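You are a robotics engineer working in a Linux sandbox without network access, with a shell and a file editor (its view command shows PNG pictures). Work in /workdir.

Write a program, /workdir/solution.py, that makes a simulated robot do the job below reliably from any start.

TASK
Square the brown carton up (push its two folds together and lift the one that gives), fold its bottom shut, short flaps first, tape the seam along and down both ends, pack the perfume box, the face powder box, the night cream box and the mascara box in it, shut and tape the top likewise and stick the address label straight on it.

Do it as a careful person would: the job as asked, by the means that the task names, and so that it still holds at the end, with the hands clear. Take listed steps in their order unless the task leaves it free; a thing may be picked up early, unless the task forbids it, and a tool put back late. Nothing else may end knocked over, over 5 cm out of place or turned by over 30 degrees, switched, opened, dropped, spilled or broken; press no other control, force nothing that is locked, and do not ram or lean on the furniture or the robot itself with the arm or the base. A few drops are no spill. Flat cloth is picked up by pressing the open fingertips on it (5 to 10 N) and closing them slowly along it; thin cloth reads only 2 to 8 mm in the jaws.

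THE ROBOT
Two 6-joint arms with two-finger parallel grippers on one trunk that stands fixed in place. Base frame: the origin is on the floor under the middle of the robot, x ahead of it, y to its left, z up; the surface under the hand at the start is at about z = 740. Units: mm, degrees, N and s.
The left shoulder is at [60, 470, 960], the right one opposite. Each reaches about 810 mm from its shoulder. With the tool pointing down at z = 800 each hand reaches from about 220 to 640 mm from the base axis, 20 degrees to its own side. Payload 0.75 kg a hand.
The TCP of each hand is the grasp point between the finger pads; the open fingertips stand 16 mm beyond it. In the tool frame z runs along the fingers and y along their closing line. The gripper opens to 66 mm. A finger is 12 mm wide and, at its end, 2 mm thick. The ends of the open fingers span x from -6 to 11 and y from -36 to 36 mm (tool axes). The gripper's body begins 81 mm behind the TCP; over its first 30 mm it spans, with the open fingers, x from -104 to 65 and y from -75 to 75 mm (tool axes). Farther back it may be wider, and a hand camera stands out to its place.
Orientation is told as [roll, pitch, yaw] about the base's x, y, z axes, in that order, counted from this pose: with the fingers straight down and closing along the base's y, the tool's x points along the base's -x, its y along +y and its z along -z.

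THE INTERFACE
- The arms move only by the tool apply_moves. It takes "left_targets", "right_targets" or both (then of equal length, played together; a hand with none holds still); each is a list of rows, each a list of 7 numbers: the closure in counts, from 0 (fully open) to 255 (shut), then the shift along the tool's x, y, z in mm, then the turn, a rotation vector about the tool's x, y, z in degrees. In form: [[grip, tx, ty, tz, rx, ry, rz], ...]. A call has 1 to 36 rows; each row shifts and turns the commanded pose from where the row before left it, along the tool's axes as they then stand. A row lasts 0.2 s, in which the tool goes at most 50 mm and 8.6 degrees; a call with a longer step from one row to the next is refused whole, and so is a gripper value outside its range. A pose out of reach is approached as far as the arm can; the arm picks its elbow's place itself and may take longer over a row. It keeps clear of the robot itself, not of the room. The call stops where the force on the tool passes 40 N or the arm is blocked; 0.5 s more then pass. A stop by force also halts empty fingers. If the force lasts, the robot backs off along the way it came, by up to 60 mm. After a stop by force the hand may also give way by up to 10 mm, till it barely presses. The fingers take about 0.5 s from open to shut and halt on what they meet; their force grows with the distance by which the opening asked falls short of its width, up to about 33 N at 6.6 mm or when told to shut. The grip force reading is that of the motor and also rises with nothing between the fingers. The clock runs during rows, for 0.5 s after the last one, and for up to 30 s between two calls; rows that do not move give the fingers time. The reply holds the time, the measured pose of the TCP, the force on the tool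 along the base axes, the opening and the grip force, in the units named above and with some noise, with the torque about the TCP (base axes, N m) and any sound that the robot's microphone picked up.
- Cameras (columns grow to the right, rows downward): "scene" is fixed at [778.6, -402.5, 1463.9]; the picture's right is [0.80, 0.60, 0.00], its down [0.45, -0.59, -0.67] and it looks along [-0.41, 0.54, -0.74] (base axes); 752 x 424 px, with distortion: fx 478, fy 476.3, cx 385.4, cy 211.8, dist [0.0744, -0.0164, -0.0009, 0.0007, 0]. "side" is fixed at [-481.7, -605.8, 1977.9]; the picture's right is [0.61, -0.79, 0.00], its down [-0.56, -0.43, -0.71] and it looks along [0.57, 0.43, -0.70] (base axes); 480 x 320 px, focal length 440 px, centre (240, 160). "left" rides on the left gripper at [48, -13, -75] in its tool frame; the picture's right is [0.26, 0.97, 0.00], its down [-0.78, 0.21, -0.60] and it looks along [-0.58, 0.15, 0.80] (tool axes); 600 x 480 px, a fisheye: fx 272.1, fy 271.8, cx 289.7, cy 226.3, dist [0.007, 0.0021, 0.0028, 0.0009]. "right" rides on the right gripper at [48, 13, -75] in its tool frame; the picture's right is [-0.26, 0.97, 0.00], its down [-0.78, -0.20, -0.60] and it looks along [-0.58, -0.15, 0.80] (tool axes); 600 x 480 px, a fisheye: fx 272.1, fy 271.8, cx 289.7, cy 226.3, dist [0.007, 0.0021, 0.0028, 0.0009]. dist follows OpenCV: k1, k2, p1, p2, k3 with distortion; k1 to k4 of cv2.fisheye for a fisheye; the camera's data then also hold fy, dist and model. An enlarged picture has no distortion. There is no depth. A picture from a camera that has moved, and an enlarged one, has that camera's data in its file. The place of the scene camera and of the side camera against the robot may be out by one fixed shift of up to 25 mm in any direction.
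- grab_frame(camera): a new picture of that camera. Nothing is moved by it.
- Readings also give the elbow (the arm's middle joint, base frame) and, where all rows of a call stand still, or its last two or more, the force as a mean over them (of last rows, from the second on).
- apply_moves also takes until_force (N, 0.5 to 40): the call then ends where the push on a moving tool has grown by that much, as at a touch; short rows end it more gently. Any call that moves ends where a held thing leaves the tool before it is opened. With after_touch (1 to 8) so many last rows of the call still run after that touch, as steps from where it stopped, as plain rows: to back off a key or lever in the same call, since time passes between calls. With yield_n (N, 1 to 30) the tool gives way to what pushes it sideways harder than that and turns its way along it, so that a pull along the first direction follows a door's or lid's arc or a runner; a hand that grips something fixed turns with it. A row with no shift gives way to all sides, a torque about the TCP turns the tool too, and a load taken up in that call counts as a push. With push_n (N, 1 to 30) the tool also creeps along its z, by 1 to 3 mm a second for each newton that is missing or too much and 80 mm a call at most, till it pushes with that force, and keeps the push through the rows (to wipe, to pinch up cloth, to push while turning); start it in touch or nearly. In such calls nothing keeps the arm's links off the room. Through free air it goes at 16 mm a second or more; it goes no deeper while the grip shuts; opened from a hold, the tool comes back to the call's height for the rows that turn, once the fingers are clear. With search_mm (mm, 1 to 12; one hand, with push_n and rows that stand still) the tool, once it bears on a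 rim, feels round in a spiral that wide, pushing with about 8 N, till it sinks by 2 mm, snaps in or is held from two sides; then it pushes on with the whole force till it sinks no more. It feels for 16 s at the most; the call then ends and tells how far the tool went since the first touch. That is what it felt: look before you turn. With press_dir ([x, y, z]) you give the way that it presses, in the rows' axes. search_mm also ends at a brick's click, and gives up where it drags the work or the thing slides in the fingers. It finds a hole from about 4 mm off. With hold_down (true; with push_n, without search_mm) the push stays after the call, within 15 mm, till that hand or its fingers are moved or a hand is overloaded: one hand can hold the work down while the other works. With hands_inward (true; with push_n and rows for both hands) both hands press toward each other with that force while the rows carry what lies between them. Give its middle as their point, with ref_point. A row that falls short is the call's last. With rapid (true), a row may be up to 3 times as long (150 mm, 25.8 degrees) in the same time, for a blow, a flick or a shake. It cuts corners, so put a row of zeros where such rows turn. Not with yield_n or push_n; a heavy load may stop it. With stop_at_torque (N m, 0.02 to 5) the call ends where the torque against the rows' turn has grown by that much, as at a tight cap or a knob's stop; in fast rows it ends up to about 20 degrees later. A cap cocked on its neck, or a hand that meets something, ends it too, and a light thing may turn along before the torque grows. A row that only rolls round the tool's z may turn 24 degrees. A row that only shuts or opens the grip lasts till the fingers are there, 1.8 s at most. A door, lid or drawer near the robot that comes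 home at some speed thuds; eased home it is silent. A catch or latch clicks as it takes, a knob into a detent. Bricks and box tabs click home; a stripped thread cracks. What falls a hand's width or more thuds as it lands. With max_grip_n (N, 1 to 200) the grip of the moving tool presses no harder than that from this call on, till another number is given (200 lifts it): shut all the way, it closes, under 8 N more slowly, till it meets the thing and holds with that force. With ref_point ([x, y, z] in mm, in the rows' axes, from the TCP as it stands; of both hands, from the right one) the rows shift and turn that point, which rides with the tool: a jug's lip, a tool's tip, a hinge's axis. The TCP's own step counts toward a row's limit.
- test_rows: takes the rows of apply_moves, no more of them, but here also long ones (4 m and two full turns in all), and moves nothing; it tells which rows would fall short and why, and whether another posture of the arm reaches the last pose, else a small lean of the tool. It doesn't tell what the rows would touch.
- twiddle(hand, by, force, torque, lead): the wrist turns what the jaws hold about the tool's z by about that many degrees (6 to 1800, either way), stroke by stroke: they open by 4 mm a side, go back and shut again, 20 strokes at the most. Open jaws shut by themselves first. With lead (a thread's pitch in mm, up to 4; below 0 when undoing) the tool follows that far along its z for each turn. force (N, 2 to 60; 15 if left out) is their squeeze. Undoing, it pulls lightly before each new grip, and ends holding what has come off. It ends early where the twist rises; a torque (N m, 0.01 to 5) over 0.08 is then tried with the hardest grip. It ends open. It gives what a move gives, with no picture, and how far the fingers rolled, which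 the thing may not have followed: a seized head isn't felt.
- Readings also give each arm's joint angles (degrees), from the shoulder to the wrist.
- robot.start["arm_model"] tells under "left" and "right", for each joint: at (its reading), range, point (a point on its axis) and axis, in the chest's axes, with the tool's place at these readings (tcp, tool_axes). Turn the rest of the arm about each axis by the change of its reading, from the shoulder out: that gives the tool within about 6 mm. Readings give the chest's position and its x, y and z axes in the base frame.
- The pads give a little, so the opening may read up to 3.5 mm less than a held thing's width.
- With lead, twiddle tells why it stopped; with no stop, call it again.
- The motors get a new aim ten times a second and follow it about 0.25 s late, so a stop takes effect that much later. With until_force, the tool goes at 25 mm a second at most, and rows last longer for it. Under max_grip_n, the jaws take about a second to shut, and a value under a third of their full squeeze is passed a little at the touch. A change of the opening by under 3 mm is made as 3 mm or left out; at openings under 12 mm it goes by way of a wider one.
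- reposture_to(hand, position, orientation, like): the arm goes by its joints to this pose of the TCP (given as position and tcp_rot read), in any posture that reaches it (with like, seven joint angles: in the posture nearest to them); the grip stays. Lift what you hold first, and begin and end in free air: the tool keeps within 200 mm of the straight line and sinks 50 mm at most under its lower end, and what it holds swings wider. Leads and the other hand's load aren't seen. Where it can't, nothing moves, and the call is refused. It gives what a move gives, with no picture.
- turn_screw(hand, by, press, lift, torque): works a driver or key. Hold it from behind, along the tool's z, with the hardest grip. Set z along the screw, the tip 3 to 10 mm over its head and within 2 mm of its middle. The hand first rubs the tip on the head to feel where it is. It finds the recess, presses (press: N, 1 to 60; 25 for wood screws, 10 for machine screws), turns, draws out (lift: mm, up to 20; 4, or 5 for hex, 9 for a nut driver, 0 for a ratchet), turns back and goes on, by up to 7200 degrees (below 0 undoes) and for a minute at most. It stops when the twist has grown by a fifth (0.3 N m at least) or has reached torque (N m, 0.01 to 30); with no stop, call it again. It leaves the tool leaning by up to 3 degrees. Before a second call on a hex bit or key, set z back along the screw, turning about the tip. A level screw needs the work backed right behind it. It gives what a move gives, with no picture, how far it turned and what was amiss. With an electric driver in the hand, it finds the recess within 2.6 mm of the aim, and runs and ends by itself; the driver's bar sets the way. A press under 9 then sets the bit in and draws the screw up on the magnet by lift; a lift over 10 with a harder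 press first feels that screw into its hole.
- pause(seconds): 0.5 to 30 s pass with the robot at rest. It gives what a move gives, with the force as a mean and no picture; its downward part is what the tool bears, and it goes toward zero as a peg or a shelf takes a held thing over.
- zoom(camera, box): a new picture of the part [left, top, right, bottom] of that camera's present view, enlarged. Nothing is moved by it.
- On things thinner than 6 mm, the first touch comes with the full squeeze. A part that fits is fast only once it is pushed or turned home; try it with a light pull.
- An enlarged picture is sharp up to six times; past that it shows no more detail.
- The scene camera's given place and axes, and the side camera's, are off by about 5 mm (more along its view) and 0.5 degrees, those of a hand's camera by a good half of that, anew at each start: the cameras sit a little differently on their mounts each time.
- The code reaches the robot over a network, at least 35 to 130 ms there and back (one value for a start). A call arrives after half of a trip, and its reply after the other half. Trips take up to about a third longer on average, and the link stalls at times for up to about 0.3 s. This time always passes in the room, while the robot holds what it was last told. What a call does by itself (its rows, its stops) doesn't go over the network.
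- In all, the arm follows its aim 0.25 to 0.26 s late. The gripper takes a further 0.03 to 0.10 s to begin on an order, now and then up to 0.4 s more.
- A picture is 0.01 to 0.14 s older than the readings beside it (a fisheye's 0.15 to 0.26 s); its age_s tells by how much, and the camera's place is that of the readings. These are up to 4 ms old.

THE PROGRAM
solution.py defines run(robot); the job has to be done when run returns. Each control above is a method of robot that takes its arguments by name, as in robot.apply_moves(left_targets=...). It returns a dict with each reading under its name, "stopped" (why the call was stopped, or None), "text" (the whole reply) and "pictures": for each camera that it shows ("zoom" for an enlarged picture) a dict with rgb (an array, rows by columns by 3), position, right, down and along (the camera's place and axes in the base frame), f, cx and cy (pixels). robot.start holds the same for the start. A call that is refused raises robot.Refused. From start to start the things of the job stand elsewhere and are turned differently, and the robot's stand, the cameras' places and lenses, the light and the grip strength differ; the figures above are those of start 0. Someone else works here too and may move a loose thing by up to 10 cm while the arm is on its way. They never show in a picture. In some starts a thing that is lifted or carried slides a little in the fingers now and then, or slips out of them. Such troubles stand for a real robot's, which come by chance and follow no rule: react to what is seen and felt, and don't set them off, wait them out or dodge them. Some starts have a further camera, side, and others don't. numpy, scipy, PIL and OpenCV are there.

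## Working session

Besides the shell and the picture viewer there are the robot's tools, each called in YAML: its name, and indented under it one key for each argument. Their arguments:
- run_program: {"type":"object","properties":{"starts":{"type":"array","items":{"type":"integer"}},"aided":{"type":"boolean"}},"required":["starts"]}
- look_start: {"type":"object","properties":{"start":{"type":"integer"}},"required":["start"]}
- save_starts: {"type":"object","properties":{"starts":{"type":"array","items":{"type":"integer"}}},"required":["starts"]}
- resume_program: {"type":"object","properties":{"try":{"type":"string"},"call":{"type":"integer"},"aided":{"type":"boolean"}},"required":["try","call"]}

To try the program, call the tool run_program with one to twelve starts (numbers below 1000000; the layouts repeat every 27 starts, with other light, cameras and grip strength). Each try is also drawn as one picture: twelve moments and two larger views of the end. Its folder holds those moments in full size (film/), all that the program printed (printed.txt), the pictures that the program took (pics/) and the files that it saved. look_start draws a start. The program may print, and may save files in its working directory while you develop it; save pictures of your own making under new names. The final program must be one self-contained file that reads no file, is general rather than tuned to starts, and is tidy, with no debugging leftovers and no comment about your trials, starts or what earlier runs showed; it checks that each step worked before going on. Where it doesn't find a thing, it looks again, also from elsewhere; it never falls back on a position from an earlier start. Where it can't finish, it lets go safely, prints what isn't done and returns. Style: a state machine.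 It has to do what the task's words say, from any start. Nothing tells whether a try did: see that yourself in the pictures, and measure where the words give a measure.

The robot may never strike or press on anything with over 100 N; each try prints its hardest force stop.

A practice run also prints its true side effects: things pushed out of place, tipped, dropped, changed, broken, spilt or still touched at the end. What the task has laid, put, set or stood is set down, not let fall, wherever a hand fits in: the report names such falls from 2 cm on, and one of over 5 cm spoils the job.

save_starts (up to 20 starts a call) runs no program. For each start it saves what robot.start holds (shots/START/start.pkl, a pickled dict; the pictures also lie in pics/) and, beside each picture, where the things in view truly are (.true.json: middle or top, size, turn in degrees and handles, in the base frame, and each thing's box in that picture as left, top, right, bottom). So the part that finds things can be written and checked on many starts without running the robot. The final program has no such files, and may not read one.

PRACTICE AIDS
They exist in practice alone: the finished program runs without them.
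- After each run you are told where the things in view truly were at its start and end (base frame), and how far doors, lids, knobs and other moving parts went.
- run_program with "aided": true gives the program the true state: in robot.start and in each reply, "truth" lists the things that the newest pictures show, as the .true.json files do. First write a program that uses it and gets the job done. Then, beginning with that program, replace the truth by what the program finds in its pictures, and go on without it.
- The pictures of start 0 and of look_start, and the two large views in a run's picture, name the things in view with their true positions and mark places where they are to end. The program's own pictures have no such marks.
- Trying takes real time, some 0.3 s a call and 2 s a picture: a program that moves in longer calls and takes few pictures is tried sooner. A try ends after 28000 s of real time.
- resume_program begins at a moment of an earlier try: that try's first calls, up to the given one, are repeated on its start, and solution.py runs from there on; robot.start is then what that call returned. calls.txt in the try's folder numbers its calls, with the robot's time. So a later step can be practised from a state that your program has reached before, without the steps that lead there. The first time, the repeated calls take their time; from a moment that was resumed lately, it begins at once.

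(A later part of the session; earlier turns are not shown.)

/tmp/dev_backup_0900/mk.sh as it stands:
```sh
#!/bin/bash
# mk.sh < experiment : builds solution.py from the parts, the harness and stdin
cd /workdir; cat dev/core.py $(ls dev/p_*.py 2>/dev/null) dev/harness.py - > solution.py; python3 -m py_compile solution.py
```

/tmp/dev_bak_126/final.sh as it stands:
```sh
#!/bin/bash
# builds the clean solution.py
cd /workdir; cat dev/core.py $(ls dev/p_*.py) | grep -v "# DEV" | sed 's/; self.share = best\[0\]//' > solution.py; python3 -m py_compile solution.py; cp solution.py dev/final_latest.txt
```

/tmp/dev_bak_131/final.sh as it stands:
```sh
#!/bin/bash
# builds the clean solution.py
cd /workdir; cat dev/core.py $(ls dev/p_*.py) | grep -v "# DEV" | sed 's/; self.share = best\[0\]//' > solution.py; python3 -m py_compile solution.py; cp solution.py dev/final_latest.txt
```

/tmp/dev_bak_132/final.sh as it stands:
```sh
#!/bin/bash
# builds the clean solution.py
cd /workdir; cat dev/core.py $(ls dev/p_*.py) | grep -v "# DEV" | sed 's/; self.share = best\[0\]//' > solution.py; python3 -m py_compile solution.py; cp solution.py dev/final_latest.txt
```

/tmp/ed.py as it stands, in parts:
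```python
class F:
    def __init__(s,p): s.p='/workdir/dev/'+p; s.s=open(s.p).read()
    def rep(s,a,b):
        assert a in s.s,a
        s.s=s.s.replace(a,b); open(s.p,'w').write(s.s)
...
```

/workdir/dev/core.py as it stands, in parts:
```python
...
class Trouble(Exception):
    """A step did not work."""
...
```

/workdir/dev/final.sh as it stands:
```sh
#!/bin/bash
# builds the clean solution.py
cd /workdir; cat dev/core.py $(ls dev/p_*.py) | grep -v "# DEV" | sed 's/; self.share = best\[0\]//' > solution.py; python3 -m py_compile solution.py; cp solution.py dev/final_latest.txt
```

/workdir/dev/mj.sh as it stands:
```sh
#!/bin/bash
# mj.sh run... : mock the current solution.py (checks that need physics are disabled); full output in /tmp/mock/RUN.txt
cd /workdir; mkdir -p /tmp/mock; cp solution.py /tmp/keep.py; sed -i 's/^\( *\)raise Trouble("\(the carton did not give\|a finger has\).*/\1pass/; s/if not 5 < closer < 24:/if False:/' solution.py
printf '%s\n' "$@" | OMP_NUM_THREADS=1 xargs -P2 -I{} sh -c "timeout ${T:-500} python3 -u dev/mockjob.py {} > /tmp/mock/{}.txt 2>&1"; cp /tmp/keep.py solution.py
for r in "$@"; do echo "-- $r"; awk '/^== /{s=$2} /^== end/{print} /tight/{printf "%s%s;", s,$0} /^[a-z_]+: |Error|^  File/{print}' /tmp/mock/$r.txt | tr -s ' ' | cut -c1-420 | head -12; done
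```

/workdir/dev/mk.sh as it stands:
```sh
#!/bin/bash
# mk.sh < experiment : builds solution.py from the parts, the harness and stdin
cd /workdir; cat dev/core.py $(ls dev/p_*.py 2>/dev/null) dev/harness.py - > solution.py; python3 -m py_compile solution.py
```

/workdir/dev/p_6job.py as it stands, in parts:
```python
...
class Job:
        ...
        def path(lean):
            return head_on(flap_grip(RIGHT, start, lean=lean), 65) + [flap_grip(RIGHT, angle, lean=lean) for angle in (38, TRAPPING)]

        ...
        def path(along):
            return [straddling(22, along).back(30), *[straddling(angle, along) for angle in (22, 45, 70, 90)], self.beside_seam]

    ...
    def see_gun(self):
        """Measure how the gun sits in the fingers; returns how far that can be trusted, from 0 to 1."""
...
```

```bash
cd /workdir; sed -n 1,100p dev/p_6job.py; sed -n 634,860p dev/p_6job.py
```

```text
# ---------------------------------------------------------------- the job

TRIES = 5      # of one state
BACK_TO = {"find_things": "survey", "clear": "search_box", "square": "check_square", "square_on": "check_square",
           "overbend": "check_square", "stand_up": "check_square", "hold_short_flaps": "fold_short_flaps",
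           "trap_short_flaps": "fold_short_flaps", "fold_long_flaps": "press_left_flap", "shut_lid": "press_left_flap",
           "aim_gun": "put_gun_back", "start_tape": "put_gun_back", "run_tape": "put_gun_back", "check_tape": "press_left_flap",
           "pack": "search_box", "lay_label": "take_label"}
"""Where the job is taken up again after a state has failed, if not at that state."""


class Job:
    """The state machine: each state does one step, checks it and names the next state."""

    def __init__(self, robot):
        self.rig = Rig(robot)
        self.left, self.right = self.rig.arms
        self.room = Room(self.rig)
        self.scout = Scout(self.rig, self.room)
        self.state = self.again = "survey"
        self.troubles, self.strokes = Counter(), 0
        self.holding, self.taken = dict.fromkeys(self.rig.arms), {}
        self.boxes, self.sought, self.piles = {}, None, Counter()
        self.to_do = ["square the carton up", "shut and tape its bottom", *["pack the " + name for name in PACKING],
                      "shut and tape its top", "stick the label straight on it"]

    def advance(self):
        state = self.state
        self.room.leeway = 4 + 4 * self.troubles[state]
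        try:
            self.state = getattr(self, state)()
        except (Trouble, self.rig.robot.Refused) as why:
            print("%s: %s" % (state, why))
            self.troubles[state] += 1
            if state != "back_off":
                self.again = BACK_TO.get(state, state) if self.troubles[state] < TRIES else "give_up"
            self.state = "back_off" if self.troubles["back_off"] + self.troubles["give_up"] < 2 * TRIES else "done"

    def tick(self, step):
        self.to_do = [other for other in self.to_do if other != step]
        self.troubles.clear()

    def back_off(self):
        """After a step that failed, put a box or the carton back and get the hands off the work, unless they are needed."""
        for arm in self.rig.arms:
            name, held = self.holding[arm], arm.grip == SHUT and arm.width > 0.8
            if name == "gun" and held:
                self.rig.move(arm, arm.pose.shifted(max(TABLE + 330 - arm.pose.p[2], 0) * EZ), step=15)
            elif name in self.taken and held:
                self.put_back(arm)
            elif name not in ("lid", "right flap", "label"):
                if name in self.boxes:
                    self.note_box(self.boxes[name].at(place_of(arm.pose)))
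                elif name:
                    self.room.blocks[name] = self.taken[name][1]
                self.holding[arm], self.room.carried[arm], arm.load = None, np.zeros((0, 4)), NO_LOAD
                if arm.pose.p[2] < TABLE + 260:
                    if arm.grip > 200:
                        self.rig.set_grip({arm: opening(arm.width + 14)})
                    ways = [way for way in (arm.pose.back(35), arm.pose.back(35).shifted(40 * EZ)) if arm.slack(way) > 3]
                    self.rig.move(arm, arm.goal, *ways, step=15)
        return self.again

    def put_back(self, arm):
        """Set what the hand holds down where it was taken."""
        name = self.holding[arm]
        hand, thing = self.taken[name]
        self.room.enter(arm, [from_above(hand, 50)], None, tuple(self.room.blocks)[1:])
        self.rig.move(arm, hand, step=6)
        self.let_go(arm, arm.width + 14, hand.back(45))
        self.room.blocks[name] = thing

    def give_up(self):
        """Put the gun back, let go of the lid and get both hands clear."""
        self.put_gun_back()
        self.holding[self.right] = None
        self.back_off()
        return "finish"

    def finish(self):
        self.scout.park(*self.rig.arms)
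        return "done"

    def take_up(self, arm, name, hand, height):
        """Lift the thing that the hand has gripped at this pose."""
        thing = self.room.blocks.pop(name)
        self.holding[arm], self.taken[name] = name, (hand, thing)
        self.room.carried[arm] = placed(hand.inv(), thinned(balls_of(getattr(thing, "blocks", [thing])), 18))
        self.rig.move(arm, hand.shifted(height * EZ), step=15)

    def let_go(self, arm, width, *ways, step=15):
        self.rig.set_grip({arm: opening(width)})
        self.holding[arm], self.room.carried[arm] = None, np.zeros((0, 4))
        self.rig.move(arm, *ways, step=step)

    # ---- finding out where things are

    def survey(self):
    def beside_seam(self):
        """Where the right hand can hold the carton while the gun runs over it."""
        return next((pose for pose in map(beside_seam, (10, -10, -30)) if self.right.slack(self.carton @ pose) > 12), beside_seam(-50))

    # ---- taping

    def note_gun(self, pose):
        self.gun, self.room.blocks["gun"] = pose, Group(gun_blocks(pose))

    def take_gun(self):
        """Grip the tape gun as it lies, roll it upright and see how it sits in the fingers."""
        rig, left = self.rig, self.left
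        for _ in range(3):
            hands = [gun @ GUN_GRIP for gun in gun_rising(self.gun, self.plan.slide(self.gun)) + [gun_aloft(self.gun)]]
            self.room.enter(left, [from_above(hands[0], 110) + hands[1:]], opening(58), ("gun", "table", "clutter"))
            place, share, _ = fit_gun([self.scout.shot(left)], place_of(self.gun))
            print("   gun", place - place_of(self.gun), round(share, 2))  # DEV
            if share > 0.5:
                break
            self.search_gun()
        else:
            raise Trouble("the tape gun does not stay in sight")
        self.note_gun(lying(place, GUN_Z))
        hands = [gun @ GUN_GRIP for gun in gun_rising(self.gun, self.plan.slide(self.gun)) + [gun_aloft(self.gun)]]
        rig.settle({left: hands[0].shifted(52 * EZ)})
        rig.move(left, hands[0], step=10)
        for force in (12, 200):
            rig.set_grip({left: SHUT}, force)
        self.check_gun()
        self.take_up(left, "gun", hands[0], 0)
        rig.play({left: hands[1:16]})
        left.load = GUN_LOAD
        rig.move(left, *hands[16:], step=18, turn=5)
        self.slip = np.zeros(6)
        self.see_gun()
        return "aim_gun"

    def look_for_gun(self, *middle):
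        """Pictures round this point in the frame of the gun as it last lay, and the area to search in them."""
        sights = self.scout.look_round([self.left], self.gun @ vec(middle), ((10, 150), (30, 100), (25, -150)), 330)
        return sights, (self.gun.p[:2] - 170, vec(470, 370))

    def search_gun(self):
        place, share = find_gun(*self.look_for_gun(90, 0, 0))
        if share < 0.3:
            raise Trouble("the tape gun is not to be seen")
        self.gun_home = lying(place, GUN_Z)
        self.note_gun(self.gun_home)

    def has_gun(self):
        return 17 < self.left.width < 34

    def check_gun(self):
        if not self.has_gun():
            raise Trouble("the tape gun is not in the hand")

    @property
    def gun_grip(self):
        """The hand's pose on the gun; making up for all of its cocking would pry the fingers open."""
        return slipped(np.r_[self.slip[:5], np.clip(self.slip[5], -4, 4)])

    def gun_hand(self, gun):
        """The hand's pose for this pose of the gun on the carton; where the arm cannot manage that, the gun goes a little askew."""
        left = self.left
        hands = [self.carton @ gun @ Pose().turned(angle * EY, ROLLER) @ self.gun_grip for angle in sorted(range(-24, 25, 2), key=abs)]
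        return next((hand for hand in hands if np.hypot(*left.wrist(hand)[:2]) < GUN_REACH and left.ik(hand, left.q_goal)[1] < 1), hands[0])

    def see_gun(self):
        """Measure how the gun sits in the fingers; returns how far that can be trusted, from 0 to 1."""
        self.check_gun()
        sight, hand, slip = self.scout.shot(self.left), self.left.pose, self.slip
        best, trust = 0.5, 0.0
        for turn, shift in product((0, -8, 8, -16, 16), (0, 4, -4)):
            x, share, _ = fit([sight], lambda x: gun_reds(hand @ slipped(x).inv()), slip * (1, 0, 1, 0, 1, 1) + (0, 0, shift, 0, turn, 0),
                              (3, 0.7, 3, 1.2, 6, 4), "reddish", (10, 6, 3, 2), 4.0, "not reddish")
            worth = share - 0.01 * abs(x[4] - slip[4])
            if worth > best:
                best, trust, self.slip = worth, np.interp(share, (0.7, 0.85), (0.25, 1)), x
            if share > 0.82:
                break
        self.share = best  # DEV
        return trust

    def roll(self, *keys, step=5.0, axes=EY):
        """Take the gun's roller through these keys, steering it along these axes; returns where it has got to."""
        left = self.left
        for *place, along, up in keys:
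            gun, slip = gun_at(*place, self.swing).shifted(self.steering), self.slip
            self.rig.move(left, self.gun_hand(gun), step=step, turn=3,
                          push=(self.carton.R @ (along * cross(gun.R[:, 2], EZ) + up * EZ), self.gun_grip.inv() @ ROLLER))
            trust = self.see_gun()
            self.slip = slip + trust * (self.slip - slip)
            reached, meant = (self.carton.inv() @ hand @ slipped(self.slip).inv() @ ROLLER for hand in (left.pose, left.goal))
            self.steering += 0.6 * axes * (np.clip(meant - reached, -13, 13) - self.steering)
            if up < -3:      # it bears on the lid, and so shows how much higher that is than was thought
                self.steering[2] += 0.7 * (np.clip(reached[2] - TOP, -8, 5) - self.steering[2])
            gunrep(self, vec(*place, along, up).round())  # DEV
        return reached

    def aim_gun(self):
        """Bring the roller before the near end; a gun that has turned far in the fingers is better taken anew."""
        rig, left = self.rig, self.left
        paths = {swing: [self.gun_hand(gun_at(*key, swing)) for key in TAPING] for swing in (2, 5, 8, 11)}
        self.swing = next((swing for swing, path in paths.items() if left.courses(path)), max(paths))
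        self.room.enter(left, [paths[self.swing]], None, ("carton", "table", "clutter"))
        if not (self.see_gun() and abs(self.slip[4]) < 13) and self.troubles["aim_gun"] < 2:
            raise Trouble("the tape gun has turned in the fingers")
        print("   aimed", self.slip, self.swing)  # DEV
        rig.move(left, self.gun_hand(gun_at(*TAPING[1], self.swing)), step=12)
        rig.settle({left: left.goal}, 1.5)
        return "start_tape"

    def start_tape(self):
        """Lay the tape up the near end and onto the lid; it rips off the roll as it is laid, and snaps where a strip ends."""
        rig, self.steering = self.rig, np.zeros(3)
        rig.move(self.right, self.right.goal, push=(-14 * EZ, TIP))
        self.roll(*AGAINST_THE_END)
        rig.heard.clear()
        self.roll(UP_THE_END[0])
        del rig.heard["snap"]      # of the scrap laid as the roller came against the wall
        self.roll(*UP_THE_END[1:])
        caught = rig.heard["rip"]
        self.roll(*ONTO_THE_LID)
        if not caught or rig.heard["snap"] and self.troubles["start_tape"] < 2:
            raise Trouble("the tape has not caught")
        return "run_tape"

    def run_tape(self):
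        """With the right hand beside the seam, lay the tape along it and down the far end, and cut it."""
        rig, left, right = self.rig, self.left, self.right
        self.holding[right], beside = "right flap", self.beside_seam
        rig.move(right, right.goal.shifted(15 * EZ), step=5)
        self.move(right, (self.carton.inv() @ right.goal).shifted(-70 * EY), beside.shifted(15 * EZ), beside.shifted(10 * EZ), step=15)
        self.press({right: [(beside.shifted(up * EZ), -newtons * EZ) for up, newtons in stepped([(10, 0), (0, 0), (0, 18)], 3)]})
        self.roll(*ALONG_THE_SEAM[:-1], step=7, axes=EX + EY)
        higher = self.steering[2]
        self.roll(ALONG_THE_SEAM[-1], step=7)
        self.steering[[0, 2]] = 0, higher
        self.roll(OVER_THE_EDGE[0], step=4)
        for _ in range(3):
            if self.roll(*OVER_THE_EDGE[1:], step=4)[2] < TOP + higher - 15 and self.roll(down_the_end(13), step=3)[0] > ENDS - 16:
                break
            self.steering += (7, 0, -3)      # the roller is still on the lid
        for depth in range(19, 70, 7):
            if self.roll(down_the_end(depth), step=3)[2] < LID + higher - LEG + 5:
                break
        self.steering[2] += max(LEG - 6 - depth, 0)
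        self.roll(*CUTTING)
        rig.move(left, self.gun_hand(gun_at(ENDS + 40, LID + 60, 60)), step=15)
        print("   heard", rig.heard)  # DEV
        return "put_gun_back"

    def put_gun_back(self):
        """Roll the gun down onto its side where it was found."""
        rig, left, gun = self.rig, self.left, self.gun_home
        if self.holding[left] != "gun":
            return "tidy_gun"
        self.see_gun()
        guns = [gun_aloft(gun)] + gun_rising(gun, self.plan.slide(gun))[::-1]
        paths = [[off_the_table(pose @ self.gun_grip.toward(GUN_GRIP, share)) for pose in guns] for share in (0, 0.5, 1)]
        hands = paths[self.room.enter(left, paths, None, ("table", "clutter"))]
        rig.move(left, hands[1].shifted(10 * EZ), *hands[2:8], step=18, turn=5)
        left.load = NO_LOAD
        rig.play({left: hands[8:]})
        self.let_go(left, 50, hands[-1].shifted(80 * EZ))
        self.note_gun(gun)
        return self.after_gun if fit_gun([self.scout.shot(left)], place_of(gun), (20, 10, 6, 3))[1] > 0.4 else "tidy_gun"

    @property
    def after_gun(self):
        return "take_gun" if self.holding[self.right] == "lid" else "check_tape"

    def tidy_gun(self):
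        """Look for a gun that has slipped out of the hand, and lay it on its side in its place."""
        rig, left, home = self.rig, self.left, place_of(self.gun_home)
        self.troubles["stray gun"] += 1
        if self.troubles["stray gun"] > 3:
            return self.after_gun
        sights, area = self.look_for_gun(10, -50, 60)
        (place, share), pitch = find_gun(sights, area), 0.0
        if share < 0.45:
            place, share, pitch = find_standing_gun(sights, area)
        print("   tidy", place, share, pitch, home)  # DEV
        if share < 0.45:
            return "tidy_gun"
        off, steps = vec(*(place - home)[:2], wrap(place[2] - home[2])), np.linspace(1, 0, 30)
        if pitch:
            self.room.blocks["gun"] = Group(gun_blocks(lying(place, GUN_Z) @ gun_standing(1, pitch)))
            grips = [[laying(pitch, way, t) for t in steps] for way in LAYING]
        else:
            self.note_gun(lying(place, GUN_Z))
            if np.all(np.abs(off) < (25, 25, 10)):
                return self.after_gun
            grips = [[GUN_GRIP.back(6) for _ in steps]]
        paths = [[lying(home + t * off, GUN_Z) @ grip for t, grip in zip(steps, way)] for way in grips]
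        hands = paths[self.room.enter(left, [head_on(path[0], 55) + path[4::5] for path in paths], opening(58), ("gun",))]
        rig.settle({left: hands[0].back(45)})
        rig.move(left, hands[0], step=8)
        rig.set_grip({left: SHUT})
        rig.play({left: hands})
        self.let_go(left, min(left.width + 20, 66), hands[-1].back(80))
        self.note_gun(self.gun_home)
        return "tidy_gun"

    def check_tape(self):
        """Let go of the carton and see whether the tape runs all the way; if not, the seam is taped again."""
        if self.holding[self.right]:
            above = self.right.goal.shifted(20 * EZ)
            self.let_go(self.right, 66, above, above.back(60), step=12)
        sights = self.see_carton(self.rig.arms, down=ALL_FLAPS)
        with suppress(Trouble):
            sights += self.scout.look_round([self.left], self.carton @ vec(LENGTH / 2, 0, 20), ((50, 50, 150),), 200)
        near_end, seam, far_end = np.split(tape_shown(sights, self.carton, LEG - 10), (4, -4))
        if seam.any():
            self.flaps[:] = 90
        if near_end.all() and seam.all() and far_end.all():
            self.tick("shut and tape its " + ("top" if self.turned else "bottom"))
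        elif self.troubles["check_tape"] < 2 or not seam.any():
            raise Trouble("the tape does not run all the way")
        return "take_label" if self.turned else "tip_over"

    # ---- turning the carton over and packing it

    def tip_over(self):
        """Take the carton between both hands and lay it on its far end."""
        rig = self.rig
        self.see_carton(rig.arms, ((30, 110),))
```

```bash
cd /workdir; ls runs | tail -60 | tr '\n' ' '; echo; for r in $(ls runs | grep -E '^1(2[5-9]|3[0-9]|4[0-3])_'); do grep -E "aimed|tape has not caught|turned in the fingers|does not run" runs/$r/printed.txt | sed "s/^/$r /"; done | cut -c1-120 | tail -120
```

```text
123_start90 124_start100 124_start101 124_start102 124_start103 124_start117 124_start121 124_start97 124_start98 125_start113 125_start129 125_start132 125_start133 125_start134 126_start135 126_start142 126_start147 126_start149 126_start154 126_start157 126_start159 126_start161 127_start157 128_start135 128_start149 128_start154 128_start157 128_start160 128_start161 128_start167 128_start173 129_start167 130_start167 131_start167 132_start167 132_start173 132_start180 132_start186 132_start190 132_start191 132_start193 132_start195 133_start186 134_start186 135_start186 136_start186 137_start186 138_start186 139_start186 140_start186 141_start186 142_start186 143_start196 143_start197 143_start199 143_start203 143_start204 143_start212 143_start219 143_start221 
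125_start113 start_tape: the tape has not caught
126_start135 check_tape: the tape does not run all the way
126_start149 check_tape: the tape does not run all the way
128_start167 check_tape: the tape does not run all the way
128_start167 check_tape: the tape does not run all the way
132_start167    aimed [ 0.   0.   1.9 -0.  -7.3 -1.6] 2
132_start167    aimed [-0.4  0.1 -0.6  0.  -5.   2.8] 2
132_start173    aimed [ 0.2  0.1  0.7  0.  -0.2  0.4] 5
132_start173    aimed [-0.3  0.  -0.   0.  -0.6  0.4] 5
132_start180    aimed [-0.2 -0.   1.4 -0.  -2.6 -0.8] 2
132_start180    aimed [ 0.7 -0.1  0.4 -0.1  0.8 -0.8] 2
132_start180 check_tape: the tape does not run all the way
132_start180    aimed [-0.6  0.  -2.4 -0.  -0.3 -0.3] 2
132_start180 check_tape: the tape does not run all the way
132_start180    aimed [ 0.   0.   2.2 -0.   0.5 -0.2] 2
132_start186    aimed [ 0.2  0.   1.8 -0.  -5.6  1.4] 2
132_start186    aimed [ 0.5  0.1  2.7 -0.  -3.3  3.4] 2
132_start190    aimed [ 0.2 -0.   4.2 -0.1 -6.  -1.4] 2
132_start190    aimed [ 0.5  0.1  7.1 -0.  -9.9 -1.9] 2
132_start191    aimed [-0.6  0.1  3.3  0.  -8.5  1.2] 2
132_start191    aimed [ 0.   0.   2.4 -0.  -5.9  1.8] 2
132_start193    aimed [ -0.1  -0.1   3.   -0.1 -10.2  -2.6] 2
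132_start193    aimed [-0.7  0.   0.3  0.  -2.   0.4] 2
132_start195    aimed [-0.4  0.1  3.2 -0.  -7.9  1.5] 2
132_start195    aimed [ 0.1 -0.1  1.2 -0.  -4.1 -1.1] 2
132_start195 check_tape: the tape does not run all the way
132_start195    aimed [ 0.   0.   1.5 -0.  -5.1 -0. ] 2
143_start196    aimed [-0.  -0.   2.8 -0.1 -1.  -0.4] 2
143_start196    aimed [-0.  -0.1  2.7 -0.  -0.1 -0.6] 2
143_start197    aimed [ 0.2 -0.   2.  -0.  -3.1 -1. ] 2
143_start197    aimed [  0.2  -0.    3.   -0.  -10.3  -0.8] 2
143_start199    aimed [-0.2 -0.   2.1 -0.1 -0.4 -0.5] 2
143_start199    aimed [-0.1 -0.   2.1 -0.1 -0.3 -0.3] 2
143_start203    aimed [-0.8  0.  -1.5  0.1 -3.8  0.1] 5
143_start203 start_tape: the tape has not caught
143_start203    aimed [ 0.4  0.1  2.7  0.  -4.1  0.5] 5
143_start203    aimed [  0.1   0.1   6.1   0.  -10.8   1.1] 2
143_start203 start_tape: the tape has not caught
143_start203    aimed [  0.    0.   10.3  -0.  -11.9   0.4] 2
143_start203 start_tape: the tape has not caught
143_start203    aimed [ 0.1  0.1  1.8  0.1 -8.1  2.5] 2
143_start204    aimed [ 0.6 -0.   3.4  0.1 -7.4  0. ] 2
143_start204    aimed [ 0.1  0.1  2.5 -0.   0.2  0.3] 2
143_start212    aimed [ 0.8 -0.1 -0.1  0.   1.1 -0.7] 2
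143_start212    aimed [ 0.8 -0.   2.   0.  -2.2 -0.3] 2
143_start219    aimed [-0.2  0.   2.  -0.1 -3.2  0.1] 2
143_start219    aimed [-0.2 -0.   1.2 -0.  -0.4 -0.3] 2
143_start221    aimed [-0.3  0.1  3.6  0.1 -3.2  2.4] 2
143_start221    aimed [-0.3  0.1 -3.2  0.1 -0.2 -0.2] 5
```

```bash
cd /workdir; cp -r dev /tmp/dev_bak_143; python3 - <<'E'
import sys; sys.path.insert(0,'/workdir/dev')
from ed import F
f=F('p_6job.py')
f.rep('''a gun that has turned far in the fingers is better taken anew."""''','''a gun that has slid far in the fingers is better taken anew."""''')
f.rep('''if not (self.see_gun() and abs(self.slip[4]) < 13) and self.troubles["aim_gun"] < 2:
            raise Trouble("the tape gun has turned in the fingers")''','''if not (self.see_gun() and abs(self.slip[4]) < 13 and self.slip[2] < 5.8) and self.troubles["aim_gun"] < 2:
            raise Trouble("the tape gun has slid in the fingers")''')
E
grep -n "slid" dev/p_6job.py; cat dev/ed.py; (echo "END='done'"; cat dev/std.txt) | dev/mk.sh; T=400 dev/mj.sh 143_start196; tail -5 /tmp/mock/143_start196.txt
```

```text
304:                 pushes={arm: [(-newtons * EZ, TIP) for newtons in (2, 4, 5)] + sliding(track, 5) for arm, track in tracks.items()})
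647:            hands = [gun @ GUN_GRIP for gun in gun_rising(self.gun, self.plan.slide(self.gun)) + [gun_aloft(self.gun)]]
657:        hands = [gun @ GUN_GRIP for gun in gun_rising(self.gun, self.plan.slide(self.gun)) + [gun_aloft(self.gun)]]
734:        """Bring the roller before the near end; a gun that has slid far in the fingers is better taken anew."""
740:            raise Trouble("the tape gun has slid in the fingers")
792:        guns = [gun_aloft(gun)] + gun_rising(gun, self.plan.slide(gun))[::-1]
993:        """Lay the label's far edge on the lid, press it on with the left hand and slide the right one out."""
class F:
    def __init__(s,p): s.p='/workdir/dev/'+p; s.s=open(s.p).read()
    def rep(s,a,b):
        assert a in s.s,a
        s.s=s.s.replace(a,b); open(s.p,'w').write(s.s)
    def span(s,a,b,new):
        i=s.s.index(a); j=s.s.index(b,i+1) if b else len(s.s); s.s=s.s[:i]+new+s.s[j:]; open(s.p,'w').write(s.s)
-- 143_start196
== end at done (call 1017, 1584 s) 0 to do
== check_label (call 1002, 1549 s)
   label on lid [0. 0. 0.] 1
== finish (call 1016, 1583 s)
== end at done (call 1017, 1584 s) 0 to do
-------------------------------------------------------------------------------------------------------------------------------------------------------------------------------------------------------------------------------------------------------------------------------------------------------------------------------------------------------------------------------------------------------------------------------------------------------------------------------------------------------------------------------------------------------------------------------------------------------------------------------------------------------------------------------------------------------------------------------------------------------------------------------------------------------------------------------------------------------------------------------------------------------------------------------------------------------------------------------------------------------------------------------------------------------------------------------------------------------------------------------------------------------------------------------------------------------------------------------------------------------------------------------------------------------------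-----------------------------------------------------------------------------------------------------------------------------------------------------------------------------------------------------------------------------------------------------------------------------------------------------------------------------------------------------------------------------------------------------------------------------------------------------------------------------------------------------------------------------------------------------------------------------------------------------------------------------------------------------------------------------------------------------------------------------------------------------------------------------------------------------------------------------------------------------------------------
```

```bash
cd /workdir; dev/final.sh; grep -n "truth\|DEV\|open(\|pickle\|gunrep" solution.py; grep -n "print(" solution.py; wc solution.py; python3 -m pyflakes solution.py 2>&1 | head
```

```text
1775:            print("%s: %s" % (state, why))
2741:    print("Not done: " + "; ".join(job.to_do) if job.to_do else "The carton is packed, taped and labelled.")
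  2741  17296 137028 solution.py
python3.13: No module named pyflakes
```

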